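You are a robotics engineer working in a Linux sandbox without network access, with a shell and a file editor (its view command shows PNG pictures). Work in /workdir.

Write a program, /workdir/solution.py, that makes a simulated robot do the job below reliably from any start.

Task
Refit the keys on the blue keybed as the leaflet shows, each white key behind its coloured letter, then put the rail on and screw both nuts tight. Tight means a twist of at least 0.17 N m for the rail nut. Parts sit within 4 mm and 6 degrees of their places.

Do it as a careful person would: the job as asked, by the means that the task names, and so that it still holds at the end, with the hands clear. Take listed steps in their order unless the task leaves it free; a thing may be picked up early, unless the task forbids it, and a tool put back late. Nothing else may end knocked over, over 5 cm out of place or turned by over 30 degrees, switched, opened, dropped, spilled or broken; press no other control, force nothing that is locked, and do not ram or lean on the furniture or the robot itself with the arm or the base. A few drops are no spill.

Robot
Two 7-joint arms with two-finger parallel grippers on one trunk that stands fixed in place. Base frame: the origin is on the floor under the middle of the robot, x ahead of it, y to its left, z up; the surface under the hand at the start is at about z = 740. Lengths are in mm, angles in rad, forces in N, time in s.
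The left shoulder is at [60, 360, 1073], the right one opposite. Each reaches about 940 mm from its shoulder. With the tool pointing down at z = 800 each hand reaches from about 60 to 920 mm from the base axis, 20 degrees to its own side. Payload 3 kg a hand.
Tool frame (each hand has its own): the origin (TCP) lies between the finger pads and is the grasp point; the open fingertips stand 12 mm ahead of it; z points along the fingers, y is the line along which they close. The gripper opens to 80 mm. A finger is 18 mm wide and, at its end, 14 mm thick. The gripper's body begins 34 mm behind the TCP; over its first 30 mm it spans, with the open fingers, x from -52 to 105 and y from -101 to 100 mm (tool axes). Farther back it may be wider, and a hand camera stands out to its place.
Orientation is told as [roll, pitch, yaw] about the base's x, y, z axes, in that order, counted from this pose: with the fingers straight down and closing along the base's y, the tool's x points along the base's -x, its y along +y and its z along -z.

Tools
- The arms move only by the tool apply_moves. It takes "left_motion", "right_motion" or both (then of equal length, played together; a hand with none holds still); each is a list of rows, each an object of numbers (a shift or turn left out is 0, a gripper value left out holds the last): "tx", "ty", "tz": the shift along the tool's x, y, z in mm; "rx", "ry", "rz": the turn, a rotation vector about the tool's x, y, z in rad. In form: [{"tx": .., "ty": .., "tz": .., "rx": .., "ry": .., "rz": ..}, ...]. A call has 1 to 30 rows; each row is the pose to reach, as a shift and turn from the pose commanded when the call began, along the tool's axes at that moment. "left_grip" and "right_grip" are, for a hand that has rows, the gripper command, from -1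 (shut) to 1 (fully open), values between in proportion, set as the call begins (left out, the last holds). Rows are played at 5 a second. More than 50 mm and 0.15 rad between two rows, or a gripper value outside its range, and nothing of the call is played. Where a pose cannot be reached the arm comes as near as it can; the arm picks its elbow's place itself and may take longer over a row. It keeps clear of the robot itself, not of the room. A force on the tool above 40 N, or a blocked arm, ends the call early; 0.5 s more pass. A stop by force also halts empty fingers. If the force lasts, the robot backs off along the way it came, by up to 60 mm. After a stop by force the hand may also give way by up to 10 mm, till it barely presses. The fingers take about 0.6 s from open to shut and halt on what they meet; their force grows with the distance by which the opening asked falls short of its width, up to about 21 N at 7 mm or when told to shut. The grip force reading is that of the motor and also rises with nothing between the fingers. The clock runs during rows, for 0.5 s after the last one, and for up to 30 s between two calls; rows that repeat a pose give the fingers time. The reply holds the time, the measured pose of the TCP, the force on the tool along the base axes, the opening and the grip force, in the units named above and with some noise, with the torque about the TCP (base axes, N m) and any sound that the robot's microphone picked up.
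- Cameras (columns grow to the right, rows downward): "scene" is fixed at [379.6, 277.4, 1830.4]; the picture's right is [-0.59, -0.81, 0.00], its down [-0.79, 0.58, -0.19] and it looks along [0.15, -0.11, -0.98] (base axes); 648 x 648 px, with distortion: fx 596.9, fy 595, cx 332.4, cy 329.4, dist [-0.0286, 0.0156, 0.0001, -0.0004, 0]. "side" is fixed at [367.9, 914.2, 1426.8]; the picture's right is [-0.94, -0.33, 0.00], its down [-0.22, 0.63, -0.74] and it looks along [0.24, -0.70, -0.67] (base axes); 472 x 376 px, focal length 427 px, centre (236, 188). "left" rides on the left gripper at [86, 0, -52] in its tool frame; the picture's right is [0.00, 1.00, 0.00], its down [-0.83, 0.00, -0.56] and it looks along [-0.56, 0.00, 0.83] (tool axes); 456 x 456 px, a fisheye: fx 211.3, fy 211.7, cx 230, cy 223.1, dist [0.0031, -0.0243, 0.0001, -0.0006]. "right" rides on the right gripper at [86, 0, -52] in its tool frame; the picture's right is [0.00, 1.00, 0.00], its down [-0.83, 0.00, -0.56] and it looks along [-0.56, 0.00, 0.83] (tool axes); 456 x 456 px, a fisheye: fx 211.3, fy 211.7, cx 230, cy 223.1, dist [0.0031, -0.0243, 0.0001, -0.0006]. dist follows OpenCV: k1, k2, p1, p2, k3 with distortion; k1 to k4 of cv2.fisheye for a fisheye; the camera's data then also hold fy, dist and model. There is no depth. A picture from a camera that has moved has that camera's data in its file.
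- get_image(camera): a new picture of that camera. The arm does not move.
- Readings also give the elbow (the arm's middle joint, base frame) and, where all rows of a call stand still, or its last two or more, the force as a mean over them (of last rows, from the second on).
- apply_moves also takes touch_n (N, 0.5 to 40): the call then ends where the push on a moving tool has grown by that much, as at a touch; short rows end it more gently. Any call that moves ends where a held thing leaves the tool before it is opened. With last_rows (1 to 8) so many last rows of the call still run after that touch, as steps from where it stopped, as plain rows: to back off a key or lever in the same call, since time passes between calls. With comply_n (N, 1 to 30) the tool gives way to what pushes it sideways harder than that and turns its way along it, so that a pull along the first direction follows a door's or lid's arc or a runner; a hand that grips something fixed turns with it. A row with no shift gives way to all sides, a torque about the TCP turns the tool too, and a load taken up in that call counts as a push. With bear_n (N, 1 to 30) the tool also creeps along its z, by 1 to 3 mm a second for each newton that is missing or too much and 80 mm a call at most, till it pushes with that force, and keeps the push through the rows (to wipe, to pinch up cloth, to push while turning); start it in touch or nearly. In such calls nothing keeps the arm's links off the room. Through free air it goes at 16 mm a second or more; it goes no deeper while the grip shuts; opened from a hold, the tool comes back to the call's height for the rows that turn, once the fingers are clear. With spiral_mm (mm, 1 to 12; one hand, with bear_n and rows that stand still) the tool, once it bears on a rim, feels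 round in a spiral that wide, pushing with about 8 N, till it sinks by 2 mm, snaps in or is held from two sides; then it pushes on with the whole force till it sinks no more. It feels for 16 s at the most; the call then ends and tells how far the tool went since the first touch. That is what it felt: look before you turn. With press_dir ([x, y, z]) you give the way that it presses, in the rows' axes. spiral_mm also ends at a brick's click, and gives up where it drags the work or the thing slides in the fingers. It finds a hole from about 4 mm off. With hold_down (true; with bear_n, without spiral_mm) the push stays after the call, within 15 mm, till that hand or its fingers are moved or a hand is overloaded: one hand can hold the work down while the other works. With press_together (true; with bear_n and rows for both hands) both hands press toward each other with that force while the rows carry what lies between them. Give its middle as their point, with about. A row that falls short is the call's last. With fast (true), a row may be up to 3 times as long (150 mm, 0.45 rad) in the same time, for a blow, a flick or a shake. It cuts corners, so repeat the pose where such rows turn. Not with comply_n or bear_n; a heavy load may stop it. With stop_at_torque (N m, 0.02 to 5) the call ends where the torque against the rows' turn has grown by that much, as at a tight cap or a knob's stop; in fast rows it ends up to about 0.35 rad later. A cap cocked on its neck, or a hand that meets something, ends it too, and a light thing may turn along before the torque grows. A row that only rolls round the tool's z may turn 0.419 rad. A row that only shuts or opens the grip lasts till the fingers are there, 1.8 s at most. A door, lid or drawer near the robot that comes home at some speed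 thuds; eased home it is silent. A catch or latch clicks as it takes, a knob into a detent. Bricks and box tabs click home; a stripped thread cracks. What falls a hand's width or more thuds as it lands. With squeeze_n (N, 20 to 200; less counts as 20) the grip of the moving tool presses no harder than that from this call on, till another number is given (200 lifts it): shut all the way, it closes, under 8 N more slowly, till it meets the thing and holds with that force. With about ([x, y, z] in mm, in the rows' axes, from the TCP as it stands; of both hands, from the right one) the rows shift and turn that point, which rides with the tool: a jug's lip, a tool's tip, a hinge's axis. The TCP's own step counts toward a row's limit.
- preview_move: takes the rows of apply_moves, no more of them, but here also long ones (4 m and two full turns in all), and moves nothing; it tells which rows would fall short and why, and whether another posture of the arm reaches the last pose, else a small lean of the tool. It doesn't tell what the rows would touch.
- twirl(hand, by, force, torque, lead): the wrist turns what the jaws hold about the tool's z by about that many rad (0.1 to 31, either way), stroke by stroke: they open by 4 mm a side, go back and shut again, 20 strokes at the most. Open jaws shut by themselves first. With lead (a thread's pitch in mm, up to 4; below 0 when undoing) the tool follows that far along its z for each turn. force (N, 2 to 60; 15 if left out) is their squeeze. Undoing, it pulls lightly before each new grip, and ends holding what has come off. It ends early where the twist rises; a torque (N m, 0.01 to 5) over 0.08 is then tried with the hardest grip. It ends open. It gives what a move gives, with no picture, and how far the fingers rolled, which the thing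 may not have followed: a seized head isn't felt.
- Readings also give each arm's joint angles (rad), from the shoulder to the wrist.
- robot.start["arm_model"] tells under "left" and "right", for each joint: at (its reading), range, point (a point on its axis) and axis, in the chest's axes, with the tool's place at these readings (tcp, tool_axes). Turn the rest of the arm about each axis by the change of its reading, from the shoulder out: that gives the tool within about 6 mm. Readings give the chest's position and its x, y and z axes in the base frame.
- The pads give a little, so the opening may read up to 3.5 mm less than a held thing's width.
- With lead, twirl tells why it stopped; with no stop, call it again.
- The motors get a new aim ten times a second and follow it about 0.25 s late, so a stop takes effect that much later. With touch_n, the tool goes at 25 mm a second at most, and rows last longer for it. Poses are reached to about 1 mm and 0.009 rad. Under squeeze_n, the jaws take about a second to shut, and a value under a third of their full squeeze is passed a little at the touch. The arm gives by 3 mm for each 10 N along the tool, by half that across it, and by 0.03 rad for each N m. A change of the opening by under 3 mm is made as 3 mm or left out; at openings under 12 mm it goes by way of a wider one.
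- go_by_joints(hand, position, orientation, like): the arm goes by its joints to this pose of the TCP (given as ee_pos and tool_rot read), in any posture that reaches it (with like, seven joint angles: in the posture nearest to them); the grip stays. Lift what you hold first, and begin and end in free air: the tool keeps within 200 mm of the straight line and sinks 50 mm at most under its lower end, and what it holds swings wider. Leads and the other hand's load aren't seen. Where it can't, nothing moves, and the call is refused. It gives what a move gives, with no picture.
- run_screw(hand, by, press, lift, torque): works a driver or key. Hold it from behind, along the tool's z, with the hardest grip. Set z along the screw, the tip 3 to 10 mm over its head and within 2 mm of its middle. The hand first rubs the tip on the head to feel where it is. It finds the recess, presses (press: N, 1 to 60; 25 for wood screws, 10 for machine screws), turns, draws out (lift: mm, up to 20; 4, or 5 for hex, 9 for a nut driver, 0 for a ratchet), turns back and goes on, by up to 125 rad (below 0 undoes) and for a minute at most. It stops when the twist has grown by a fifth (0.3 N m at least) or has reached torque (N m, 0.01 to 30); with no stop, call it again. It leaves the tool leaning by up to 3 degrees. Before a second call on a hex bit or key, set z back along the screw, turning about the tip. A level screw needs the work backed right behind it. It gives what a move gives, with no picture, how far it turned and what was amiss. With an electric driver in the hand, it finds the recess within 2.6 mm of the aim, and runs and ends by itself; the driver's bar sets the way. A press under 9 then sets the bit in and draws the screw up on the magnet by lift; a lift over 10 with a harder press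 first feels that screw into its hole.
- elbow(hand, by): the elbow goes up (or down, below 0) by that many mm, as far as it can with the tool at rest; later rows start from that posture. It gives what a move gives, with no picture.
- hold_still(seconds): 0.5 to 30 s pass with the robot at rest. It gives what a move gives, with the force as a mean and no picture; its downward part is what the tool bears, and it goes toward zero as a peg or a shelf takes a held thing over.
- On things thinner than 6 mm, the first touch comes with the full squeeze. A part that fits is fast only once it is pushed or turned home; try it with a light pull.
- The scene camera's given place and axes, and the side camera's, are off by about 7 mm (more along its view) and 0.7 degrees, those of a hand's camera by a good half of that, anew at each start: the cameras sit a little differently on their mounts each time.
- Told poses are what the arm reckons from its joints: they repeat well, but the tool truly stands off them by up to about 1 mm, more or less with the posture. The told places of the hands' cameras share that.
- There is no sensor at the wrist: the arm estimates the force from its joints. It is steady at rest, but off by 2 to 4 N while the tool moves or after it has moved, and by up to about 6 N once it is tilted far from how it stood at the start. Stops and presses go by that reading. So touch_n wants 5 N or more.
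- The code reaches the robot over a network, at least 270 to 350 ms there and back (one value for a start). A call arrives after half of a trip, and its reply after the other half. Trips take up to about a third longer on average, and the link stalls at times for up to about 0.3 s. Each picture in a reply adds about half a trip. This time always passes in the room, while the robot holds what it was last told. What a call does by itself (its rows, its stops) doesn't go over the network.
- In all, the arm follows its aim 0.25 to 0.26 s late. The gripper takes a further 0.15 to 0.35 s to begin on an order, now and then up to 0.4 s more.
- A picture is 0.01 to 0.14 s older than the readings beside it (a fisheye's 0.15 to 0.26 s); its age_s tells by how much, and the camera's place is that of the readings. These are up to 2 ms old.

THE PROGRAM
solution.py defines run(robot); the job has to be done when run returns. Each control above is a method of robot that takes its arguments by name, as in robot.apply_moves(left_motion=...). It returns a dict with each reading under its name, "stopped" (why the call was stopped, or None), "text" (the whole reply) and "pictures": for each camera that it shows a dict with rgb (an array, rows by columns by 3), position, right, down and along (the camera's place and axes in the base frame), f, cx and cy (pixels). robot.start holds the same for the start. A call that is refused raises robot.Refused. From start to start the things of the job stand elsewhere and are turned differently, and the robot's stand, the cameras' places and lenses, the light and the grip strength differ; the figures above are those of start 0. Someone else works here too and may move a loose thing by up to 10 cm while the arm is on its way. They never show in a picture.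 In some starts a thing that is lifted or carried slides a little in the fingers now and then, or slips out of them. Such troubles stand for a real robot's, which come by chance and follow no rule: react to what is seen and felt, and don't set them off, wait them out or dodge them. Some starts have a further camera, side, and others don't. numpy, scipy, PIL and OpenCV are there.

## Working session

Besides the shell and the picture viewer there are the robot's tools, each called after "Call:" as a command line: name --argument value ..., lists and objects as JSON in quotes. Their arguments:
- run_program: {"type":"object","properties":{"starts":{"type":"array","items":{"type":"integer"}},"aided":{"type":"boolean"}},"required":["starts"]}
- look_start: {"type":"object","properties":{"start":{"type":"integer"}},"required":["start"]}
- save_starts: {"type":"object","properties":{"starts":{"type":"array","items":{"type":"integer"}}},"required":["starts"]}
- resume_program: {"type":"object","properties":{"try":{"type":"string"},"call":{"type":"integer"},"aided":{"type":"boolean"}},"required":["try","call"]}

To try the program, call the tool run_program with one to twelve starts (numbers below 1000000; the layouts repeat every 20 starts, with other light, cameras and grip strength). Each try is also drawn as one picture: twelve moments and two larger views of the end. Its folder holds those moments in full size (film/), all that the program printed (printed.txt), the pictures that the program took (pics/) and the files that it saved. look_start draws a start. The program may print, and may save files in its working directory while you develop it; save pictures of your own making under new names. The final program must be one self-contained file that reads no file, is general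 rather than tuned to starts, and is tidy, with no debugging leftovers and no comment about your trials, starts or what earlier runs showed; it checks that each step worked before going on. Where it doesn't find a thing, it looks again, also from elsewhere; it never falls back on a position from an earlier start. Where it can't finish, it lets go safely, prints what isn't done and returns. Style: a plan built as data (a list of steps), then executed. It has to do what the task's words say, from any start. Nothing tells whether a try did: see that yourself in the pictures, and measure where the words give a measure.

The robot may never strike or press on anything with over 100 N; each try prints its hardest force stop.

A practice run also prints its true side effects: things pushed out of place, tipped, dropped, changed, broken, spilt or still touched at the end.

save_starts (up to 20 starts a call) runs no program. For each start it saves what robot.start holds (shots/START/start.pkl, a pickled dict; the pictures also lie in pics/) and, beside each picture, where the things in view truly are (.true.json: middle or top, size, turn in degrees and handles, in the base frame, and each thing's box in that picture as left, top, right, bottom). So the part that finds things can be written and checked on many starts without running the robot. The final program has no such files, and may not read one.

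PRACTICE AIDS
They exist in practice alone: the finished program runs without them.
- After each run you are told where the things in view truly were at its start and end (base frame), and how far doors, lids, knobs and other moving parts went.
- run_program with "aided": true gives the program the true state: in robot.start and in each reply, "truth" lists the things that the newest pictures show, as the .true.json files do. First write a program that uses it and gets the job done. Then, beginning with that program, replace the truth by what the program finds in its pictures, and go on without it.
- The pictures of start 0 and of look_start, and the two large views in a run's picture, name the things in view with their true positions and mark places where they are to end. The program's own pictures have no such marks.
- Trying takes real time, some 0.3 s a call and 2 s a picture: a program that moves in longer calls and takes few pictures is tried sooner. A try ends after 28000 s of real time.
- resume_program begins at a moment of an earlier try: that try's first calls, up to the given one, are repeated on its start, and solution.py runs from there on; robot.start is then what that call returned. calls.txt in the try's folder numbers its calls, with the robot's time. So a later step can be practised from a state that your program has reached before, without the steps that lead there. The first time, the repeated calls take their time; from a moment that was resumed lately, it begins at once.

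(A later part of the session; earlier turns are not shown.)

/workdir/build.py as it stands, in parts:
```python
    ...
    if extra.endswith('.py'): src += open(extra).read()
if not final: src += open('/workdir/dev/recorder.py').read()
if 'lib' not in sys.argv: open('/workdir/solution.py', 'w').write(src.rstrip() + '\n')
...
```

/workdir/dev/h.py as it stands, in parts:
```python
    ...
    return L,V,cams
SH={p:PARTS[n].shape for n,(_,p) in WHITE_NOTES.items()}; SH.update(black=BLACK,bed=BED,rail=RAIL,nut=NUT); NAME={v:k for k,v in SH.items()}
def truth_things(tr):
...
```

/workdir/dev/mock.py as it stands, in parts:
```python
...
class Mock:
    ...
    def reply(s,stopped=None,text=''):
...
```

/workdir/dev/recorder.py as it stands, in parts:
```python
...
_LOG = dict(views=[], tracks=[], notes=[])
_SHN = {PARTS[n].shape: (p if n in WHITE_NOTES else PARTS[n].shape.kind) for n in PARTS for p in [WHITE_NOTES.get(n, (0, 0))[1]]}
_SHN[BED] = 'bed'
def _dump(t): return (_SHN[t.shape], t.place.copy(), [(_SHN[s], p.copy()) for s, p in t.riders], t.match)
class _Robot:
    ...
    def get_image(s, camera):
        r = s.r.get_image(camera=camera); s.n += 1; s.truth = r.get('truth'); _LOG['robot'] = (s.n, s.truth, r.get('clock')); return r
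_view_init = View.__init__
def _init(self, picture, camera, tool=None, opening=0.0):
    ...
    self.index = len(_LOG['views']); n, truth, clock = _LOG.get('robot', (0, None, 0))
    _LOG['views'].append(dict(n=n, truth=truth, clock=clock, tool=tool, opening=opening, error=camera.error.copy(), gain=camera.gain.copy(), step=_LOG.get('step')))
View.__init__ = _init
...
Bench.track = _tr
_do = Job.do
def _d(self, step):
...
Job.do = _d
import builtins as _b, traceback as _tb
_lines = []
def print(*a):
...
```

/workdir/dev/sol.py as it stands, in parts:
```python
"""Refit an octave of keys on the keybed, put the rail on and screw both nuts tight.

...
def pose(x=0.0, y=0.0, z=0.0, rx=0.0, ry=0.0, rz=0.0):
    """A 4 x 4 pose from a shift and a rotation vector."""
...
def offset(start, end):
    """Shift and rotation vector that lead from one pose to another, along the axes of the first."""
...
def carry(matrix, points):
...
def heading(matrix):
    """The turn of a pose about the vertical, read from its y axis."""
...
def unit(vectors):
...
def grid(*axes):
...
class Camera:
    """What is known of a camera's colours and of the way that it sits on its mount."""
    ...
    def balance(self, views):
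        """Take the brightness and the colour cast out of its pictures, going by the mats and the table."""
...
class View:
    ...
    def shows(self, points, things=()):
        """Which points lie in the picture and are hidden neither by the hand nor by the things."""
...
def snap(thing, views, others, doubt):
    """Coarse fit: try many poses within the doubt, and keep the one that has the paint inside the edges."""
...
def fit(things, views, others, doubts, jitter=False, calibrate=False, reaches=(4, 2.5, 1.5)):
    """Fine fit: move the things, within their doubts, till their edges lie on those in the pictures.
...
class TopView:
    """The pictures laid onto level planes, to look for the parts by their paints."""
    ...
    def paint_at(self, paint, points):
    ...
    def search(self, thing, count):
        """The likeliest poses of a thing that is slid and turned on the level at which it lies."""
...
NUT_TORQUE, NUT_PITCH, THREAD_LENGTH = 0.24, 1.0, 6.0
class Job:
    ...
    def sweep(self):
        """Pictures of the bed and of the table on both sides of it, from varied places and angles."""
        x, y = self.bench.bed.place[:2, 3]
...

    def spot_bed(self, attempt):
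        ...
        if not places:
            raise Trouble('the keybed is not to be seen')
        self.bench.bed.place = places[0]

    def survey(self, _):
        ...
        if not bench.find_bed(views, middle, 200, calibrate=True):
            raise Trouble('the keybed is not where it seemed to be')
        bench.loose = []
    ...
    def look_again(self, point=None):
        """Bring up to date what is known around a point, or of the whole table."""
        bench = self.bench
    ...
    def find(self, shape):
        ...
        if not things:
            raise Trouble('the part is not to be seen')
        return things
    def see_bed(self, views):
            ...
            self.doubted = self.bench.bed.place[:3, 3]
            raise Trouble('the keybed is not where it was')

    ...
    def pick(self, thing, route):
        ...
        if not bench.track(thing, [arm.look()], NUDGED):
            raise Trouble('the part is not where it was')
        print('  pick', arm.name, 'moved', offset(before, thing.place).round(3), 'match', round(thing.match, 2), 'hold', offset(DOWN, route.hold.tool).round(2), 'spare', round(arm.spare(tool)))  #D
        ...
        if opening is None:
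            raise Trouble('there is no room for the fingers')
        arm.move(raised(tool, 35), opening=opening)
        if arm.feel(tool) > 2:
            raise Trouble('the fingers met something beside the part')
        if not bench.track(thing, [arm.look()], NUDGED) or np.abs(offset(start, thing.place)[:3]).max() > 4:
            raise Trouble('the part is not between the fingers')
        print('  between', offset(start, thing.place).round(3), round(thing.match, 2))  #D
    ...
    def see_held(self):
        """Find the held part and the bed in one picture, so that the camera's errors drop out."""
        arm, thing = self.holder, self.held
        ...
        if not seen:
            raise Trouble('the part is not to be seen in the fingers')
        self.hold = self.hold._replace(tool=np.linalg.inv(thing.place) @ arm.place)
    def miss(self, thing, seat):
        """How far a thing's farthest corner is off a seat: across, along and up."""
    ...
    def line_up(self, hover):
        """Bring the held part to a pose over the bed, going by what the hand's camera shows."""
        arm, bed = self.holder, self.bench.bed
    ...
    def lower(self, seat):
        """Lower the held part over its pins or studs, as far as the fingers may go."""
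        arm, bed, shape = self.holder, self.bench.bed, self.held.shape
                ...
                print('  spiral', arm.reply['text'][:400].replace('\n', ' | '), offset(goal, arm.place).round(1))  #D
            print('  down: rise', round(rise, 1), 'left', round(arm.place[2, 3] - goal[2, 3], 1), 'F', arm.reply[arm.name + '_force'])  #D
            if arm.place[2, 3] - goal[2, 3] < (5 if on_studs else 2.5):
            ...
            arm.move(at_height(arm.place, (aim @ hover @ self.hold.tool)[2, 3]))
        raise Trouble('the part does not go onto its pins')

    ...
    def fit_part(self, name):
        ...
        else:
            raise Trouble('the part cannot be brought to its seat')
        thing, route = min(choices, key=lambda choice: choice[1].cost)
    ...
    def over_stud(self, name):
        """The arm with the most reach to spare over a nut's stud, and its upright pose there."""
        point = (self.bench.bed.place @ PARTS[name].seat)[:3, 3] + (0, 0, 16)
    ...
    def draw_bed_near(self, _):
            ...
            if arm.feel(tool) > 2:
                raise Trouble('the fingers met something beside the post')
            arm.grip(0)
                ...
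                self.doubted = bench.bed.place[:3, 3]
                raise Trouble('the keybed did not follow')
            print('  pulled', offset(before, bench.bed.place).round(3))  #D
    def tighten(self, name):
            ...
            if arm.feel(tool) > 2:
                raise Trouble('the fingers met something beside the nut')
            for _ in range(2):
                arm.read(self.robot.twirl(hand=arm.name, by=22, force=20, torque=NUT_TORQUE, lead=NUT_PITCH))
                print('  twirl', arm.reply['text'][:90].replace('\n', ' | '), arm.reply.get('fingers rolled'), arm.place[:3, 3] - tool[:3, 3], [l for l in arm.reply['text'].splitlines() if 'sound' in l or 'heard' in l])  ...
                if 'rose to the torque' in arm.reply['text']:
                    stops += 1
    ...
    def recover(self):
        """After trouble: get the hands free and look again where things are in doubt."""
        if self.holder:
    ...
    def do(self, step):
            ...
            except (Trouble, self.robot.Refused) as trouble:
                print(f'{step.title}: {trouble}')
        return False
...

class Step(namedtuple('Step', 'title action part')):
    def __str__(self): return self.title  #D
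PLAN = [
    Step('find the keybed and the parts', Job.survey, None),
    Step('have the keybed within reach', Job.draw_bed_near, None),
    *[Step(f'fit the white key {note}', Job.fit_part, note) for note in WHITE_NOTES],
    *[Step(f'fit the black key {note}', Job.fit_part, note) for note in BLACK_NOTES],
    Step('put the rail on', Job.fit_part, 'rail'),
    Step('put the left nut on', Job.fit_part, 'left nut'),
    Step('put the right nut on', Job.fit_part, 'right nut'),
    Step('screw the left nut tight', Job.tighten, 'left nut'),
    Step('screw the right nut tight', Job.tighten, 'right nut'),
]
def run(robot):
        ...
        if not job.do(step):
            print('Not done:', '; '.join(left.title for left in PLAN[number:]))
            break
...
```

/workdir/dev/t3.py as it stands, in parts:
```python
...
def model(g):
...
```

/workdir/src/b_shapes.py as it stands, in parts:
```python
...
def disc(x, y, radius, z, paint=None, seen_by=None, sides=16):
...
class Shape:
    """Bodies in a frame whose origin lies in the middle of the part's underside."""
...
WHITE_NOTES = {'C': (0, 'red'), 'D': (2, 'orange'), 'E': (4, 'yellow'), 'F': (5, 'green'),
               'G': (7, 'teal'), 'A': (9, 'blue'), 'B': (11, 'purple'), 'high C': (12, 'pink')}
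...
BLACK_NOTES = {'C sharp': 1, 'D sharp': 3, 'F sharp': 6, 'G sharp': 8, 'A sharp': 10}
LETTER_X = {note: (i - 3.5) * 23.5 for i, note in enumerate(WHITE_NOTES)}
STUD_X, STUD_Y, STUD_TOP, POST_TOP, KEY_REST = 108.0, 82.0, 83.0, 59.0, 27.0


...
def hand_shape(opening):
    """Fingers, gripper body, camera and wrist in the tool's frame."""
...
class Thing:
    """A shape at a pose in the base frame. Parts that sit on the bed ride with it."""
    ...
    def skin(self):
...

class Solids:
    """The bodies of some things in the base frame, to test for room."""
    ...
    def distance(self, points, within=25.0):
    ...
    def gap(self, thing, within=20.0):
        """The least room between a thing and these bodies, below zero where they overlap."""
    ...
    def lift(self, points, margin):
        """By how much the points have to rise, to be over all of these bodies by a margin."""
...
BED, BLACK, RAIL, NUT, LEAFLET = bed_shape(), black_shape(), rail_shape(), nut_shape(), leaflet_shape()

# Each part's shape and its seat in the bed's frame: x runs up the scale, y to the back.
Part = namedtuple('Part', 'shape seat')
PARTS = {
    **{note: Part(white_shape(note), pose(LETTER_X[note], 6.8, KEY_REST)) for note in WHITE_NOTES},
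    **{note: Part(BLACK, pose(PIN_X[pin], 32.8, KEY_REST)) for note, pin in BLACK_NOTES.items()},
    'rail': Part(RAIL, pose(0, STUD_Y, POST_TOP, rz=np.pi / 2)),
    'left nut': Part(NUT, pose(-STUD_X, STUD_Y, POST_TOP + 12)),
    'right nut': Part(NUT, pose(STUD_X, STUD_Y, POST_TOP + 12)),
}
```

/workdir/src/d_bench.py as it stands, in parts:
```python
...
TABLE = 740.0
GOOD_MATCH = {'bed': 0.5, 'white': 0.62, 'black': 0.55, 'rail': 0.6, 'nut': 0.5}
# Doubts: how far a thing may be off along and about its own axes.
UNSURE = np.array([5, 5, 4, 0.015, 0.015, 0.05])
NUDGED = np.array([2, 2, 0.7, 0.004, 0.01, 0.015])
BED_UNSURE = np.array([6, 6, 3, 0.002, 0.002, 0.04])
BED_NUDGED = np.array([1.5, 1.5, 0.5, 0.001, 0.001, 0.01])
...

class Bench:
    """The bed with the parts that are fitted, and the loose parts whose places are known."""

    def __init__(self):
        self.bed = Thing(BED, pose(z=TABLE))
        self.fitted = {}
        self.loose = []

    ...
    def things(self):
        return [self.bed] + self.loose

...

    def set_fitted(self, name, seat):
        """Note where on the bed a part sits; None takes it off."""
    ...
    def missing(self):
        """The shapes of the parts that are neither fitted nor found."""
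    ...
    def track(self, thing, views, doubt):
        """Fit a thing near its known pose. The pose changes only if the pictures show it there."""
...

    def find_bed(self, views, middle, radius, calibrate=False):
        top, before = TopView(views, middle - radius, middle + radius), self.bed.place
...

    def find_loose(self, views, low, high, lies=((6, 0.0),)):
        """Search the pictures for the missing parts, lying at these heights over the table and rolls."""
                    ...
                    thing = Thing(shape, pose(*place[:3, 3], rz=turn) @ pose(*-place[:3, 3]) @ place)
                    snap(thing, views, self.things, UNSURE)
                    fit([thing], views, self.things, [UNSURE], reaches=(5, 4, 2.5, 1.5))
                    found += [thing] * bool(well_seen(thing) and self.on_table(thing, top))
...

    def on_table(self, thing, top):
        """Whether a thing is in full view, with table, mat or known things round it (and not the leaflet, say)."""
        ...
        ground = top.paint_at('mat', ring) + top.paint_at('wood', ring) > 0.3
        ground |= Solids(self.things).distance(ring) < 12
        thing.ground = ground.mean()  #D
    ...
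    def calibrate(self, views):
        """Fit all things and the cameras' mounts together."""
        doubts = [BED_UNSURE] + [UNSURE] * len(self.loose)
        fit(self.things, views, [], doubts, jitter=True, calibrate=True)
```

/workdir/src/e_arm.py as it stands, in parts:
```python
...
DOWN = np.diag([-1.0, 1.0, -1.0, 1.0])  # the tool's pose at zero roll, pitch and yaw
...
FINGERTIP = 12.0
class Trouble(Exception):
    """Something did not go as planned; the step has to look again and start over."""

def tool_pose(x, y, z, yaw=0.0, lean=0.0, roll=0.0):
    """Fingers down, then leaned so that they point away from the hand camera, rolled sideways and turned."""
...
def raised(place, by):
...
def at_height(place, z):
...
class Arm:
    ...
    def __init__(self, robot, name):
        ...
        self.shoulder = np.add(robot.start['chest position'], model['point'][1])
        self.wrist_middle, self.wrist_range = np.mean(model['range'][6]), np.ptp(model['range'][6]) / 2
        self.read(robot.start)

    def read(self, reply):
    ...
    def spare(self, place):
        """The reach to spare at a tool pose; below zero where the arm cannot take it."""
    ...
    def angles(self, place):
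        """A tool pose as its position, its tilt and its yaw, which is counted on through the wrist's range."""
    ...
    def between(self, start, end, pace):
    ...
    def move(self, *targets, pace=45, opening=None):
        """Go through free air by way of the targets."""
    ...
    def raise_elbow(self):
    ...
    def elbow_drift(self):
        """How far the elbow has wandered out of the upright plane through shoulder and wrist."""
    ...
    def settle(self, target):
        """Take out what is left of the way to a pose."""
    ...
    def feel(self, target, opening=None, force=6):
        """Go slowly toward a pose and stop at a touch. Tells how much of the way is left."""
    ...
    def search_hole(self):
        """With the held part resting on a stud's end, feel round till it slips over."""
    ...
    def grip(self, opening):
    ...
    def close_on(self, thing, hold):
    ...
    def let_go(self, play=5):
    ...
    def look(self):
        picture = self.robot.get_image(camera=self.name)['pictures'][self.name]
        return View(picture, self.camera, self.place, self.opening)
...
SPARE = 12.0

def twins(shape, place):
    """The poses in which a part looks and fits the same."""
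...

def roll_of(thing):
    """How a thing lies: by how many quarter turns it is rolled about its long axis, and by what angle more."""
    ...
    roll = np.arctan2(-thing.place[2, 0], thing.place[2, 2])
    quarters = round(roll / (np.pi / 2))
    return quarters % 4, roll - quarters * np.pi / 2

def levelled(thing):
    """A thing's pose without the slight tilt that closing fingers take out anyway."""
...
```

```bash
cd /workdir; python3 - <<'E'
p='src/e_arm.py'; s=open(p).read()
s=s.replace("""        self.wrist_middle, self.wrist_range = np.mean(model['range'][6]), np.ptp(model['range'][6]) / 2
""","""        sense = -np.sign(np.dot(model['axis'][6], model['tool_axes'][2]))
        self.wrist_middle, self.wrist_range = sense * np.mean(model['range'][6]), np.ptp(model['range'][6]) / 2
""")
open(p,'w').write(s)

p='src/b_shapes.py'; s=open(p).read()
s=s.replace("""    'left nut': Part(NUT, pose(-STUD_X, STUD_Y, POST_TOP + 12)),
    'right nut': Part(NUT, pose(STUD_X, STUD_Y, POST_TOP + 12)),
""","""    'left nut': Part(NUT, pose(-STUD_X, STUD_Y, RAIL_TOP + THREAD_LENGTH)),
    'right nut': Part(NUT, pose(STUD_X, STUD_Y, RAIL_TOP + THREAD_LENGTH)),
""")
s=s.replace("STUD_X, STUD_Y, STUD_TOP, POST_TOP, KEY_REST = 108.0, 82.0, 83.0, 59.0, 27.0\n","STUD_X, STUD_Y, STUD_TOP, RAIL_TOP, POST_TOP, KEY_REST = 108.0, 82.0, 83.0, 71.0, 59.0, 27.0\nTHREAD_LENGTH, THREAD_PITCH = 6.0, 1.0\n")
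s=s.replace("y to the back.\n","y to the back.\n# A nut's seat is where it rests before it is screwed down.\n")
open(p,'w').write(s)

p='src/d_bench.py'; s=open(p).read()
s=s.replace("""GOOD_MATCH = {'bed': 0.5, 'white': 0.62, 'black': 0.55, 'rail': 0.6, 'nut': 0.5}""","""GOOD_MATCH = {'bed': 0.52, 'white': 0.64, 'black': 0.56, 'rail': 0.6, 'nut': 0.55, 'leaflet': 0.4}""")
s=s.replace("""BED_UNSURE = ""","""TUMBLED = np.array([6, 6, 8, 0.1, 0.2, 0.07])
IN_HAND = np.array([0.5, 3, 2, 0.04, 0.01, 0.005])
SEATED = np.array([0.5, 1, 1.5, 0.015, 0.01, 0.005])
LEAFLET_UNSURE = np.array([45, 45, 0, 0, 0, 0.13])
BED_UNSURE = """,1)
s=s.replace('''class Bench:
    """The bed with the parts that are fitted, and the loose parts whose places are known."""
''','''def miss(thing, place):
    """How far a thing's farthest corner is off a pose."""
    corners = thing.shape.corners * ((0, 0, 1) if thing.shape is NUT else 1)
    return min(np.abs(carry(np.linalg.inv(twin) @ thing.place, corners) - corners).max()
               for twin in twins(thing.shape, place))


class Bench:
    """The bed with the parts that are fitted, the leaflet, and the loose parts whose places are known."""
''')
s=s.replace("""        self.fitted = {}
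""","""        self.leaflet = Thing(LEAFLET, pose(2000, 0, TABLE))
        self.fitted = {}
""")
s=s.replace("return [self.bed] + self.loose","return [self.bed, self.leaflet] + self.loose")
s=s.replace('''    def set_fitted(''','''    def solids(self, but=None):
        return Solids([thing for thing in self.things if thing is not but])

    def seats(self, shape):
        """The poses that the next part of a shape may take on the bed."""
        name = next(name for name, part in PARTS.items() if part.shape is shape and name not in self.fitted)
        return twins(shape, self.bed.place @ PARTS[name].seat)

    def set_fitted(''')
s=s.replace('''    def find_bed(''','''    def sits(self, name, views):
        """Whether the pictures show a part on its seat; None where they cannot tell."""
        shape, known = PARTS[name].shape, self.fitted.get(name)
        seat = self.bed.place @ (PARTS[name].seat if known is None else known)
        if shape is BLACK:  # from straight above, its empty slot looks just as dark
            eyes = [carry(np.linalg.inv(seat), view.place[:3, 3]) for view in views]
            views = [view for view, eye in zip(views, eyes) if abs(eye[0]) > 0.5 * (eye[2] - 30)]
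        thing = Thing(shape, seat)
        self.set_fitted(name, None)
        fit([thing], views, self.things, [SEATED], reaches=(2.5, 1.5))
        self.set_fitted(name, known)
        self.last = round(thing.match, 2), round(thing.evidence), round(miss(thing, seat), 1)  #D
        if thing.match > 0.53:
            return bool(miss(thing, seat) < 3)
        return False if thing.evidence < -2.5 else None

    def review(self, views):
        """Bring up to date which parts are fitted."""
        for name, (shape, seat) in PARTS.items():
            if name in self.fitted:
                if self.sits(name, views) is False:
                    print('  review: off', name, self.last)  #D
                    self.set_fitted(name, None)
            elif shape in self.missing() and self.sits(name, views):
                print('  review: on', name, self.last)  #D
                self.set_fitted(name, seat)

    def find_leaflet(self, views):
        """If the pictures do not show where it stands, keep clear of all the room behind the bed."""
        x, y = self.bed.place[:2, 3]
        self.leaflet.place = pose(x + 190, y, self.level)
        if not self.track(self.leaflet, views, LEAFLET_UNSURE / 2):
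            self.leaflet.place = pose(x + 145, y, self.level)
        print('leaflet', self.leaflet.place[:3, 3].round(), round(heading(self.leaflet.place), 2), round(self.leaflet.match, 2))  #D

    def find_bed(''')
s=s.replace("Solids(self.things).distance","self.solids().distance")
s=s.replace("fit(self.things, views, [], doubts, jitter=True, calibrate=True)","fit([self.bed] + self.loose, views, [], doubts, jitter=True, calibrate=True)")
s=s.replace("def find_loose(self, views, low, high, lies=((6, 0.0),)):","def find_loose(self, views, low, high, lies=((6, 0.0),), doubt=UNSURE):")
s=s.replace("snap(thing, views, self.things, UNSURE)","snap(thing, views, self.things, doubt)").replace("fit([thing], views, self.things, [UNSURE], reaches=(5, 4, 2.5, 1.5))","fit([thing], views, self.things, [doubt], reaches=(5, 4, 2.5, 1.5))")
open(p,'w').write(s)

# twins moves to the shapes
p='src/e_arm.py'; s=open(p).read()
a=s.index("def twins("); b=s.index("def roll_of(")
tw=s[a:b]; s=s[:a]+s[b:]; open(p,'w').write(s)
p='src/b_shapes.py'; s=open(p).read()
s=s.replace("class Solids:",tw+"class Solids:"); open(p,'w').write(s)
E
cat > src/f_job.py <<'E'
# ---------------------------------------------------------------- the job

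LOOK_HEIGHT = 115.0  # of the tool over the table: the fingertips clear the studs
CARRY_HEIGHT = 46.0  # of a carried part's underside: it clears any key that lies on a mat
NUT_TORQUE = 0.23


class Job:
    def __init__(self, robot):
        self.robot, self.bench = robot, Bench()
        self.arms = [Arm(robot, name) for name in ('left', 'right')]
        self.done, self.attempt = set(), 0
        self.doubted = None  # the point at which to look again if there is trouble
        self.balked = []  # the points at which the fingers met something unknown

    # -- getting about

    def other(self, arm):
        return self.arms[arm is self.arms[0]]

    def go(self, arm, target, opening=None):
        """Go to a pose over all that is on the table, no higher than needed, bending toward the robot if that helps."""
        solids, ways = self.bench.solids(), []
        load = carry(np.linalg.inv(arm.place), arm.load(opening).skin())
        floor = self.bench.level + (CARRY_HEIGHT if arm.held else LOOK_HEIGHT - FINGERTIP - 3)
        for first, last in ((0, 0), (0, 55), (55, 0), (55, 55), (110, 0), (0, 110), (110, 110)):
            corners = [arm.place, pose(-first) @ arm.place, pose(-last) @ target, target]
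            corners = [corner for corner, needed in zip(corners, (True, first, last, True)) if needed]
            flat = [at_height(corner, 0) for corner in corners]
            places = flat[:1] + [place for leg in zip(flat, flat[1:]) for place in arm.between(*leg, 10)]
            points = np.vstack([carry(place, load) for place in places])
            z = max(floor - points[:, 2].min(), solids.lift(points, 8), min(arm.place[2, 3], target[2, 3]))
            ways.append((z + 0.2 * (first + last), [raised(corner, max(0, z - corner[2, 3])) for corner in corners]))
            if z < max(floor - points[:, 2].min(), min(arm.place[2, 3], target[2, 3])) + 10:
                break
        way = min(ways, key=lambda way: way[0])[1]
        if opening is not None and way[0][2, 3] > arm.place[2, 3] + 3:
            arm.move(way.pop(0))
        stops = [place for before, place in zip([arm.place] + way, way + [target]) if np.abs(place - before).max() > 1e-3]
        arm.move(*stops or [target], opening=opening, pace=30 if arm.held else 45)

    def park(self, arm):
        if not arm.parked:
            self.go(arm, tool_pose(400, 560 * arm.side, TABLE + 280), None if arm.held else 80)
            if arm.elbow_drift() > 60:
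                arm.raise_elbow()
            arm.parked = True

    def travel(self, arm, target, opening=80):
        """Bring an empty hand to a pose, with the other arm out of the way."""
        self.park(self.other(arm))
        self.go(arm, target, opening)

    # -- looking

    def view_from(self, arm, place):
        """A picture from a pose, or from the nearest one toward the shoulder that is in reach and has room."""
        solids, inward = self.bench.solids(), unit((arm.shoulder - place[:3, 3]) * (1, 1, 0))
        places = (pose(*inward * way) @ start for start in (place, tool_pose(*place[:3, 3])) for way in range(0, 600, 10))
        place = next(place for place in places if arm.spare(place) > 25 and solids.gap(Thing(hand_shape(80), place)) > 12)
        self.travel(arm, place)
        return arm.look()

    def nearest_arm(self, point):
        return max(self.arms, key=lambda arm: min(arm.spare(tool_pose(*point)), 100) + 30 * (not arm.parked))

    def views_around(self, point):
        arm = self.nearest_arm(point)
        return [self.view_from(arm, tool_pose(point[0] + dx, point[1] + dy, self.bench.level + z, yaw))
                for dx, dy, z, yaw in ((10, 85, 150, -0.7), (-50, 0, 190, 0), (10, -85, 150, 0.7))]

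    def view_of_bed(self, x, y=25, arm=None):
        place = self.bench.bed.place @ tool_pose(x, y, LOOK_HEIGHT, np.pi / 2)
        return self.view_from(arm or self.nearest_arm(place[:3, 3]), place)

    def sweep(self):
        """Pictures of the bed and of the table on both sides of it, from varied places and angles."""
        x, y = self.bench.bed.place[:2, 3]
        stations = ((-20, 420, 190, 0, 0), (-50, 310, 160, 0.35, 1.2), (-20, 270, 190, 0, 0),
                    (-30, 130, 210, 0, 0), (-60, 100, 160, -0.35, -1.3), (-60, 0, 160, 0, -0.5))
        return [self.view_from(arm, tool_pose(x + dx, y + arm.side * dy, TABLE + z, arm.side * yaw, 0, arm.side * roll))
                for arm in self.arms[::-1] for dx, dy, z, roll, yaw in stations]

    def spot_bed(self):
        """Get the rough places of bed and leaflet: from the room's camera, or else from the hands held high."""
        for arm in self.arms:
            self.park(arm)
        if self.attempt == 0:
            views = [View(self.robot.get_image(camera='scene')['pictures']['scene'], Camera())]
        else:
            views = [self.view_from(arm, tool_pose(420 + 20 * self.attempt, arm.side * y, TABLE + 330))
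                     for arm in self.arms for y in (300, 60)]
        for camera in {view.camera for view in views}:
            camera.balance(views)
        places = TopView(views, (300, -600), (1000, 600)).search(Thing(BED, pose(z=TABLE)), 1)
        if not places:
            raise Trouble('the keybed is not to be seen')
        self.bench.bed.place = places[0]
        return views

    def survey(self, _):
        bench = self.bench
        overviews = self.spot_bed()
        views, middle = self.sweep(), bench.bed.place[:2, 3]
        for arm in self.arms:
            arm.camera.balance(views)
        if not bench.find_bed(views, middle, 200, calibrate=True):
            raise Trouble('the keybed is not where it seemed to be')
        bench.find_leaflet(overviews + views)
        bench.loose = []
        bench.find_loose(views, middle - (330, 640), middle + (290, 640))
        bench.calibrate(views)
        print('survey', bench.bed.place[:3, 3].round(1), round(heading(bench.bed.place), 3), [a.camera.error.round(3) for a in self.arms], 'missing', [s.kind for s in bench.missing()])  #D

    def review_bed(self):
        """Look at the bed from both sides: where it stands, and which parts sit on it."""
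        bench = self.bench
        views = [self.view_of_bed(x) for x in (-65, 65)]
        if not bench.track(bench.bed, views, BED_NUDGED):
            middle = bench.bed.place[:3, 3]
            if not bench.find_bed(self.views_around(middle), middle[:2], 260):
                raise Trouble('the keybed is not to be seen')
            views = [self.view_of_bed(x) for x in (-65, 65)]
            bench.track(bench.bed, views, BED_NUDGED)
        bench.review(views)
        return views

    def look_again(self, point=None):
        """Bring up to date what is known around a point, or of the whole table."""
        bench, views = self.bench, []
        print('  look again', point)  #D
        middle, size = (bench.bed.place[:2, 3], np.array([330, 640])) if point is None else (point[:2], np.array([260, 260]))
        near_bed = np.linalg.norm(bench.bed.place[:2, 3] - middle) < 220
        if near_bed:
            views = self.review_bed()
            if not bench.missing() and np.linalg.norm(bench.bed.place[:2, 3] - middle) < 110:
                return
        views += self.sweep() if point is None else self.views_around(point)
        for thing in list(bench.loose):
            if (np.abs(thing.place[:2, 3] - middle) < size - 90).all() and not bench.track(thing, views, NUDGED):
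                bench.loose.remove(thing)
        bench.find_loose(views, middle - size, middle + size)
        if bench.missing():
            bench.find_fallen(views, middle - size, middle + size)

    def find(self, shape):
        """The loose things of a shape. Any that lie on the bed come first, and then alone."""
        bench = self.bench
        things = [thing for thing in bench.loose if thing.shape is shape]
        if not things:
            self.doubted = EVERYWHERE
            raise Trouble('the part is not to be seen')
        return [thing for thing in things if bench.on_bed(thing)] or things

    def see_bed(self, views):
        if not self.bench.track(self.bench.bed, views, BED_NUDGED):
            self.doubted = self.bench.bed.place[:3, 3]
            raise Trouble('the keybed is not where it was')

    # -- taking and putting down

    def opening_for(self, solids, tool, width):
        """An opening with which the hand has room at a pose."""
        for play in (14, 9, 5):
            hand = Thing(hand_shape(round(width + play)), tool)
            if carry(tool, hand.shape.solid[4].corners)[:, 2].min() > self.bench.level + 16:
                if hand.skin()[:, 2].min() > self.bench.level + 1 and solids.gap(hand, 2) > 1.5:
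                    return width + play
        return None

    def clear(self, thing, found):
        """Those grasps that leave room for the hand."""
        solids = self.bench.solids(but=thing)
        for grasp in found:
            tool = grasp.start @ grasp.hold.tool
            if all(np.linalg.norm(tool[:3, 3] - point) > 14 for point in self.balked):
                if self.opening_for(solids, tool, grasp.hold.width):
                    yield grasp

    def pick(self, thing, grasp, refuge):
        arm, hold, bench = grasp.arm, grasp.hold, self.bench
        before = thing.place  #D
        self.doubted = thing.place[:3, 3]
        tool = grasp.start @ hold.tool
        self.travel(arm, at_height(tool, max(bench.level + LOOK_HEIGHT, tool[2, 3] + 60)))
        if not bench.track(thing, [arm.look()], NUDGED):
            raise Trouble('the part is not where it was')
        print('  pick', arm.name, 'moved', offset(before, thing.place).round(3), 'match', round(thing.match, 2), 'hold', offset(DOWN, hold.tool).round(2), 'spare', round(arm.spare(tool)))  #D
        start = min(twins(thing.shape, levelled(thing)), key=lambda twin: np.abs(twin - grasp.start)[:3, :3].sum())
        tool = start @ hold.tool
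        opening = self.opening_for(bench.solids(but=thing), tool, hold.width)
        if opening is None:
            raise Trouble('there is no room for the fingers')
        arm.move(tool @ pose(z=-35), opening=opening)
        left = arm.feel(tool)
        if not bench.track(thing, [arm.look()], NUDGED) or miss(thing, start) > 6:
            raise Trouble('the part is not between the fingers')
        print('  between', offset(start, thing.place).round(3), round(thing.match, 2))  #D
        self.balked.append(tool[:3, 3])
        if left > 2:
            raise Trouble('the fingers met something beside the part')
        thing.place = start @ pose(y=offset(start, thing.place)[1])
        arm.close_on(thing, hold)
        bench.loose.remove(thing)
        arm.refuge, self.balked = refuge, []

    def put_down(self, arm):
        """Set the held part on the free place that was chosen for it, by touch."""
        self.go(arm, raised(arm.refuge, 20) @ arm.hold.tool)
        arm.feel(raised(arm.refuge, -12) @ arm.hold.tool)
        self.doubted = arm.refuge[:3, 3]
        self.bench.loose.append(arm.let_go(9))

    # -- getting a part ready that cannot be fitted from where it lies

    def free_places(self, thing):
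        """Level poses for a thing on bare mat or table, from which an arm can take it to its seat."""
        bench, seats = self.bench, self.bench.seats(thing.shape)
        middle = (thing.place[:3, 3] + seats[0][:3, 3]) / 2 - (90, 0, 0)
        view = self.view_from(self.nearest_arm(middle), tool_pose(middle[0] + 20, middle[1], bench.level + 220))
        top, solids = TopView([view], middle[:2] - 340, middle[:2] + 340), bench.solids(but=thing)
        length = np.ptp(thing.shape.corners[:, 1])
        footprint = grid(np.linspace(-24, 24, 7), np.linspace(-10 - length / 2, 10 + length / 2, 20), [0])
        spots = sorted(grid(*[np.arange(-240, 241, 16)] * 2), key=np.linalg.norm)
        for (dx, dy), (paint, height), quarter in itertools.product(spots, (('mat', 9), ('wood', 0)), range(4)):
            place = pose(middle[0] + dx, middle[1] + dy, bench.level + height, rz=quarter * np.pi / 2)
            points = carry(place, footprint)
            if top.paint_at(paint, points).min() > 0.25 and solids.distance(points + (0, 0, 10)).min() > 5:
                onward = grasps(self.arms, Thing(thing.shape, place), seats)
                if any(grasp.cost < 17 for grasp in itertools.islice(self.clear(thing, onward[:10]), 1)):
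                    yield place

    def passes(self, thing, grasp):
        """The ways to pass a part that lies rolled over into the other hand, which takes it from its top."""
        giver, taker = grasp.arm, self.other(grasp.arm)
        hand = Solids([Thing(hand_shape(round(grasp.hold.width + 10)), grasp.hold.tool)])
        for hold in holds(thing.shape, 0, True):
            if hand.gap(Thing(hand_shape(round(hold.width + 14)), hold.tool), 10) > (2 if thing.shape is NUT else 9):
                tools = (grasp.hold.tool, hold.tool)[::giver.side]
                costs = [(sum(strain(arm, place @ tool) for arm, tool in zip(self.arms, tools)), place)
                         for place in meetings(tools, (520, 0, self.bench.level + 230))]
                cost, place = min(costs, key=lambda choice: choice[0])
                if cost < np.inf:
                    yield taker, hold, place

    def hand_over(self, giver, taker, hold, place):
        thing = giver.held
        self.doubted = place[:3, 3]
        self.go(giver, place @ giver.hold.tool)
        taker.move(thing.place @ hold.tool @ pose(z=-150), thing.place @ hold.tool @ pose(z=-45), opening=hold.width + 14)
        seen = Thing(thing.shape, thing.place)
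        self.bench.track(seen, [taker.look()], IN_HAND[[2, 1, 0, 4, 4, 3]] + NUDGED)
        print('  meet', offset(thing.place, seen.place).round(3), round(seen.match, 2))  #D
        try:
            if taker.feel(seen.place @ hold.tool) > 2.5:
                raise Trouble('the hands did not meet')
            taker.close_on(seen, hold)
        except Trouble:
            taker.move(taker.place @ pose(z=-120))
            raise
        taker.refuge = giver.refuge
        giver.let_go(10)
        giver.move(giver.place @ pose(z=-120))
        self.park(giver)

    def set_aside(self, thing):
        """Bring a thing to a free place, upright. If the fingers have no room beside it, move its neighbour."""
        found = list(itertools.islice(self.clear(thing, grasps(self.arms, thing)), 150))
        if not found:
            solids = Solids([thing])
            neighbours = [other for other in self.bench.loose if other is not thing and solids.gap(other, 30) < 25]
            thing = next((other for other in sorted(neighbours, key=solids.gap)
                          if any(self.clear(other, grasps(self.arms, other)))), None)
            if thing is None:
                self.balked = []
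                raise Trouble('the part cannot be taken where it lies')
            return self.set_aside(thing)
        if roll_of(thing)[0]:
            ways = ((grasp, *way) for grasp in found for way in itertools.islice(self.passes(thing, grasp), 3))
            ways = list(itertools.islice(ways, 15))
        else:
            ways = [(grasp, grasp.arm, grasp.hold, None) for grasp in found]
        solids = self.bench.solids(but=thing)
        for place in itertools.islice(self.free_places(thing), 40):
            for grasp, arm, hold, meeting in ways:
                cost, goal = easiest(arm, hold, twins(thing.shape, place))
                if cost < np.inf and self.opening_for(solids, goal @ hold.tool, hold.width):
                    print('  aside to', goal[:3, 3], round(heading(goal), 2), 'quarters', roll_of(thing), arm.name, offset(DOWN, hold.tool).round(2))  #D
                    self.pick(thing, grasp, goal if arm is grasp.arm else grasp.start)
                    if arm is not grasp.arm:
                        self.hand_over(grasp.arm, arm, hold, meeting)
                        arm.refuge = goal
                    return self.put_down(arm)
        raise Trouble('there is no free place for the part')

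    # -- fitting

    def see_held(self, arm):
        """Find the held part and the bed in one picture, so that the camera's errors drop out."""
        thing, view = arm.held, arm.look()
        expected, bed_before = thing.place, self.bench.bed.place  #D
        self.bench.loose.append(thing)
        try:
            seen = self.bench.track(thing, [view], IN_HAND)
            self.see_bed([view])
        finally:
            self.bench.loose.remove(thing)
        print('  held', offset(expected, thing.place).round(3), round(thing.match, 2), 'bed', offset(bed_before, self.bench.bed.place).round(3), round(self.bench.bed.match, 2))  #D
        if not seen:
            raise Trouble('the part is not to be seen in the fingers')
        arm.hold = arm.hold._replace(tool=np.linalg.inv(thing.place) @ arm.place)

    def line_up(self, arm, hover):
        """Bring the held part to a pose over the bed, going by what the hand's camera shows."""
        # A black key's front end is hard to tell from its dark slot, but shows well over the white keys.
        viewed = pose(y=-14 * (arm.held.shape is BLACK)) @ hover
        for _ in range(3):
            self.go(arm, self.bench.bed.place @ viewed @ arm.hold.tool)
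            self.see_held(arm)
            if miss(arm.held, self.bench.bed.place @ viewed) < 2.5:
                break

    def lower(self, arm, seat):
        """Lower the held part over its pins or studs, as far as the fingers may go."""
        bed, shape = self.bench.bed, arm.held.shape
        on_studs = shape in (RAIL, NUT)
        hover = raised(seat, STUD_TOP + 9 - seat[2, 3] if on_studs else 29)
        for shift in ((0, 0), (0, 0), (0, 1.5), (0, -1.5), (1.2, 0), (-1.2, 0)):
            self.line_up(arm, hover)
            aim = bed.place @ pose(*shift)
            arm.settle(aim @ hover @ arm.hold.tool)
            # A key is let go with the fingertips just over its neighbours, and slides down its pins by itself.
            tips = carry(arm.hold.tool, grid((-9, 9), (0,), (FINGERTIP,)))[:, 2].min()
            rise = -1.5 if on_studs else shape.corners[:, 2].max() + 2.3 - tips
            goal = aim @ raised(seat, rise) @ arm.hold.tool
            arm.feel(goal)
            if on_studs and arm.place[2, 3] - goal[2, 3] > 5:
                arm.search_hole()
            print('  down: rise', round(rise, 1), 'left', offset(goal, arm.place)[:3].round(1), 'z', round(arm.place[2, 3], 1), 'F', arm.reply[arm.name + '_force'])  #D
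            if arm.place[2, 3] - goal[2, 3] < (5 if on_studs else 2.5):
                return
            arm.move(at_height(arm.place, (aim @ hover @ arm.hold.tool)[2, 3]))
        raise Trouble('the part does not go onto its pins')

    def see_seated(self, arm, name):
        """Look from aside whether a part sits on its seat, and whether the others still do."""
        bench, x = self.bench, PARTS[name].seat[0, 3]
        aside = 72 if PARTS[name].shape is BLACK else 45
        views = [self.view_of_bed(np.clip(x - aside * np.sign(x), -70, 70), arm=arm)]
        self.see_bed(views)
        seated = bench.sits(name, views)
        print('  seated', seated, bench.last, 'bed', round(bench.bed.match, 2))  #D
        if not seated:
            raise Trouble('the part is not seen to sit on its seat')
        others = list(bench.fitted)
        bench.set_fitted(name, PARTS[name].seat)
        for other in others:
            if bench.sits(other, views) is False:
                raise Trouble(f'{other} seems to have come off its seat')

    def fit_part(self, name):
        bench, shape = self.bench, PARTS[name].shape
        for _ in range(5):
            seats = bench.seats(shape)
            in_the_way = [thing for thing in bench.loose if bench.on_bed(thing)]
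            things = sorted(self.find(shape), key=lambda thing: np.linalg.norm(thing.place[:3, 3] - seats[0][:3, 3]))
            choices = [(grasp, thing) for thing in things if lies_level(thing) and not in_the_way
                       for grasp in itertools.islice(self.clear(thing, grasps(self.arms, thing, seats)), 1)]
            if choices:
                break
            self.set_aside((in_the_way + things)[0])
        else:
            raise Trouble('the part cannot be brought to its seat')
        grasp, thing = min(choices, key=lambda choice: choice[0].cost)
        arm, seat = grasp.arm, np.linalg.inv(bench.bed.place) @ easiest(grasp.arm, grasp.hold, seats)[1]
        self.pick(thing, grasp, grasp.start)
        self.lower(arm, seat)
        self.doubted = arm.let_go().place[:3, 3]
        self.see_seated(arm, name)

    def check_fitted(self, _):
        fitted = set(self.bench.fitted)
        self.doubted = self.bench.bed.place[:3, 3]
        self.review_bed()
        if fitted - set(self.bench.fitted):
            raise Trouble('a part is off its seat')

    # -- the nuts

    def over_stud(self, name):
        """The arm with the most reach to spare over a nut's stud, and its upright pose there."""
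        point = (self.bench.bed.place @ PARTS[name].seat)[:3, 3] + (0, 0, 10)
        choices = [(arm, tool_pose(*point, -0.2 * arm.side)) for arm in self.arms]
        return max(choices, key=lambda choice: min(choice[0].spare(choice[1]), 60) + 10 * (not choice[0].parked))

    def draw_bed_near(self, _):
        """Where an upright hand cannot reach a stud or turn freely over it, pull the bed a little nearer by that post."""
        bench = self.bench
        for name in ('left nut', 'right nut') * 2:
            arm, over = self.over_stud(name)
            leaflet = Solids([bench.leaflet])
            way = next(way for way in range(0, 200, 2) if arm.spare(pose(-way) @ over) > SPARE + 8
                       and leaflet.gap(Thing(SWEPT, pose(-way) @ over)) > 4)
            if not way:
                continue
            self.see_bed([self.view_of_bed(0, arm=arm)])
            before = bench.bed.place  #D
            post = bench.bed.place @ pose(*PARTS[name].seat[:2, 3], POST_TOP + 3)
            grips = [(post @ tool_pose(0, 0, 0, quarter * np.pi / 2, lean), 20 if quarter % 2 else 40)
                     for lean in (0, 0.12, -0.12, 0.24, -0.24, -0.4) for quarter in (1, 3, 0, 2)]
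            grips = [(tool, width) for tool, width in grips if leaflet.gap(Thing(hand_shape(width + 12), tool)) > 8]
            tool, width = max(grips, key=lambda grip: min(arm.spare(grip[0]), SPARE))
            self.travel(arm, at_height(tool, bench.level + LOOK_HEIGHT), width + 12)
            if arm.feel(tool) > 2:
                raise Trouble('the fingers met something beside the post')
            arm.grip(0)
            print('  pull', name, way, arm.name, arm.opening)  #D
            arm.play(arm.between(arm.place, pose(-way - 4) @ arm.place, 5), touch_n=30)
            arm.grip(width + 12)
            bench.bed.place = pose(*(arm.place[:2, 3] - tool[:2, 3]) * 0.75) @ bench.bed.place
            views = [self.view_from(arm, tool_pose(*bench.bed.place[:2, 3], bench.level + 160))]
            if not bench.track(bench.bed, views, BED_UNSURE):
                self.doubted = bench.bed.place[:3, 3]
                raise Trouble('the keybed did not follow')
            print('  pulled', offset(before, bench.bed.place).round(3))  #D

    def see_nut(self, arm, name):
        """Find a nut on its stud. Tells how far it stands over the rail."""
        bench, known = self.bench, self.bench.fitted[name]
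        views = [self.view_of_bed(0.55 * known[0, 3], 40, arm)]
        self.see_bed(views)
        nut = Thing(NUT, bench.bed.place @ known)
        bench.set_fitted(name, None)
        seen = bench.track(nut, views, SEATED * (1, 0.5, 2, 1, 1, 1))
        height = offset(bench.bed.place, nut.place)[2]
        bench.set_fitted(name, at_height(known, np.clip(height, RAIL_TOP, RAIL_TOP + THREAD_LENGTH)))
        print('  nut', seen, round(nut.match, 2), offset(bench.bed.place @ PARTS[name].seat, nut.place).round(2))  #D
        if not seen:
            raise Trouble('the nut is not to be seen on its stud')
        return height - RAIL_TOP

    def twirl(self, arm, name, by, torque):
        """Turn a nut down. Tells whether the twist rose to the torque, and how far the fingers rolled."""
        tool = tool_pose(*(self.bench.bed.place @ self.bench.fitted[name])[:3, 3] + (0, 0, 15.5), -0.2 * arm.side)
        self.travel(arm, raised(tool, 28), 36)
        arm.settle(raised(tool, 20))
        if arm.feel(tool) > 2:
            raise Trouble('the fingers met something beside the nut')
        arm.read(self.robot.twirl(hand=arm.name, by=by, force=20, torque=torque, lead=THREAD_PITCH))
        print('  twirl', round(arm.reply['clock']), arm.reply.get('fingers rolled'), (arm.place[:3, 3] - tool[:3, 3]).round(1), arm.reply[arm.name + '_torque'], [l for l in arm.reply['text'].splitlines() if 'sound' in l or 'heard' in l])  #D
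        return 'rose to the torque' in arm.reply['text'], arm.reply.get('fingers rolled', by)

    def tighten(self, name):
        """Turn a nut till it is down on the rail and resists the full twist, or the hardest grip slips on it."""
        arm, _ = self.over_stud(name)
        self.doubted = self.bench.bed.place[:3, 3]
        self.see_nut(arm, name)
        turned = 0
        while turned < 3 * np.pi * THREAD_LENGTH / THREAD_PITCH:
            resisted, rolled = self.twirl(arm, name, 20, NUT_TORQUE)
            turned += max(rolled, 3)
            down = self.see_nut(arm, name) < THREAD_LENGTH / 2
            if down and resisted:
                return
        if not down:
            raise Trouble('the nut does not go down its thread')

    # -- running the plan

    def recover(self):
        """After trouble: get the hands free and look again where things are in doubt."""
        doubts = [self.doubted]
        for arm in self.arms:
            if arm.held and arm.opening < arm.hold.width - 7:
                doubts, arm.held = [arm.held.place[:3, 3]], None
            elif arm.held:
                self.park(self.other(arm))
                self.put_down(arm)
                doubts.append(self.bench.bed.place[:3, 3])
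        for point in doubts[-1:]:
            self.doubted = point
            if point is not None:
                self.look_again(None if point is EVERYWHERE else point)

    def is_done(self, step):
        if step.action is Job.fit_part:
            return step.part in self.bench.fitted
        return step in self.done

    def execute(self, plan):
        """Always take the first step that is not done, so that a part which has come off is put back."""
        tries, troubled = dict.fromkeys(plan, 0), False
        while True:
            step = next((step for step in plan if not self.is_done(step)), None)
            if step is None or tries[step] == 8:
                return
            print(step, tries[step], round(max(arm.reply['clock'] for arm in self.arms)))  #D
            self.step = step  #D
            self.attempt, tries[step] = tries[step], tries[step] + 1
            try:
                if troubled:
                    self.recover()
                    troubled = False
                    if step is not next((step for step in plan if not self.is_done(step)), None):
                        continue
                self.doubted = None
                step.action(self, step.part)
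                self.done.add(step)
            except (Trouble, self.robot.Refused) as trouble:
                print(f'{step.title}: {trouble}')
                troubled = True

    def clear_hands(self):
        """Set down what is still held and take both arms out of the way."""
        for arm in sorted(self.arms, key=lambda arm: arm.held is not None):
            for action in (self.put_down,) * (arm.held is not None) + (self.park,):
                try:
                    action(arm)
                except (Trouble, self.robot.Refused) as trouble:
                    arm.held = None
                    print(f'clear the hands: {trouble}')


class Step(namedtuple('Step', 'title action part')):
    def __str__(self): return self.title  #D


PLAN = [
    Step('find the keybed and the parts', Job.survey, None),
    Step('have the keybed within reach', Job.draw_bed_near, None),
    *[Step(f'fit the white key {note}', Job.fit_part, note) for note in WHITE_NOTES],
    *[Step(f'fit the black key {note}', Job.fit_part, note) for note in BLACK_NOTES],
    Step('check the keys', Job.check_fitted, None),
    Step('put the rail on', Job.fit_part, 'rail'),
    Step('put the left nut on', Job.fit_part, 'left nut'),
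    Step('put the right nut on', Job.fit_part, 'right nut'),
    Step('screw the left nut tight', Job.tighten, 'left nut'),
    Step('screw the right nut tight', Job.tighten, 'right nut'),
    Step('check all parts', Job.check_fitted, None),
]


def run(robot):
    np.set_printoptions(precision=3, suppress=True, linewidth=200)  #D
    job = Job(robot)
    job.execute(PLAN)
    job.clear_hands()
    left = [step.title for step in PLAN if not job.is_done(step)]
    print('Not done: ' + '; '.join(left) if left else 'Done.')
E
python3 - <<'E'
p='/workdir/src/b_shapes.py'; s=open(p).read()
s=s.replace("\n\n# Each part's shape","\nSWEPT = Shape('swept', [disc(0, 0, 114, (-100, -34), sides=24)])  # the room that a twirling hand takes\n\n# Each part's shape")
open(p,'w').write(s)
p='/workdir/src/f_job.py'; s=open(p).read()
s=s.replace("NUT_TORQUE = 0.23\n","NUT_TORQUE = 0.23\nEVERYWHERE = 'everywhere'\n")
open(p,'w').write(s)
p='/workdir/src/e_arm.py'; s=open(p).read()
s=s.replace("def levelled(thing):",'''def lies_level(thing):
    return thing.place[2, 2] > np.cos(0.2)


def levelled(thing):''')
open(p,'w').write(s)
p='/workdir/src/d_bench.py'; s=open(p).read()
s=s.replace('''    def on_table(''','''    def find_fallen(self, views, low, high):
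        """Search for the missing parts in any lie: tilted, rolled over, or on the bed."""
        lies = [(height, quarters * np.pi / 2) for height in (5, 27, 47) for quarters in range(4)]
        self.find_loose(views, low, high, lies, TUMBLED)

    def on_bed(self, thing):
        points = carry(np.linalg.inv(self.bed.place), thing.skin())
        return (np.abs(points[:, :2]) < (112, 100)).all(axis=1).any()

    def on_table(''')
open(p,'w').write(s)
p='/workdir/dev/recorder.py'; s=open(p).read()
a=s.index("_do = Job.do"); b=s.index("import builtins")
s=s[:a]+'''_ji = Job.__init__
def _j(self, robot):
    _ji(self, robot); _LOG_JOB[:] = [self]
Job.__init__ = _j
_LOG_JOB = []
def _step(): return str(getattr(_LOG_JOB[0], 'step', None)) if _LOG_JOB else None
_fl = Bench.find_loose
def _f(self, views, low, high, *a, **k):
    _LOG.setdefault('finds', []).append(dict(views=[v.index for v in views], errors=[v.camera.error.copy() for v in views], low=low, high=high, things=[_dump(t) for t in self.things], fitted=dict(self.fitted), step=_step(), fallen=bool(a)))
    return _fl(self, views, low, high, *a, **k)
Bench.find_loose = _f
'''+s[b:]
s=s.replace("_LOG.get('step')","_step()").replace("_SHN[BED] = 'bed'","_SHN[BED] = 'bed'; _SHN[LEAFLET] = 'leaflet'")
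s=s.replace("_LOG['robot'] = (s.n, s.truth, r.get('clock'))","_LOG['robot'] = (s.n, s.truth, None)")
open(p,'w').write(s)
p='/workdir/dev/h.py'; s=open(p).read()
s=s.replace("rail=RAIL,nut=NUT)","rail=RAIL,nut=NUT,leaflet=LEAFLET)")
open(p,'w').write(s)
E
python3 build.py lib; python3 dev/t28.py
```

```text
1624 lines
left [0.023 0.051 0.113]
0.053667545318603516 ms
right [1.648 2.868 3.095]
0.05417895317077637 ms
```

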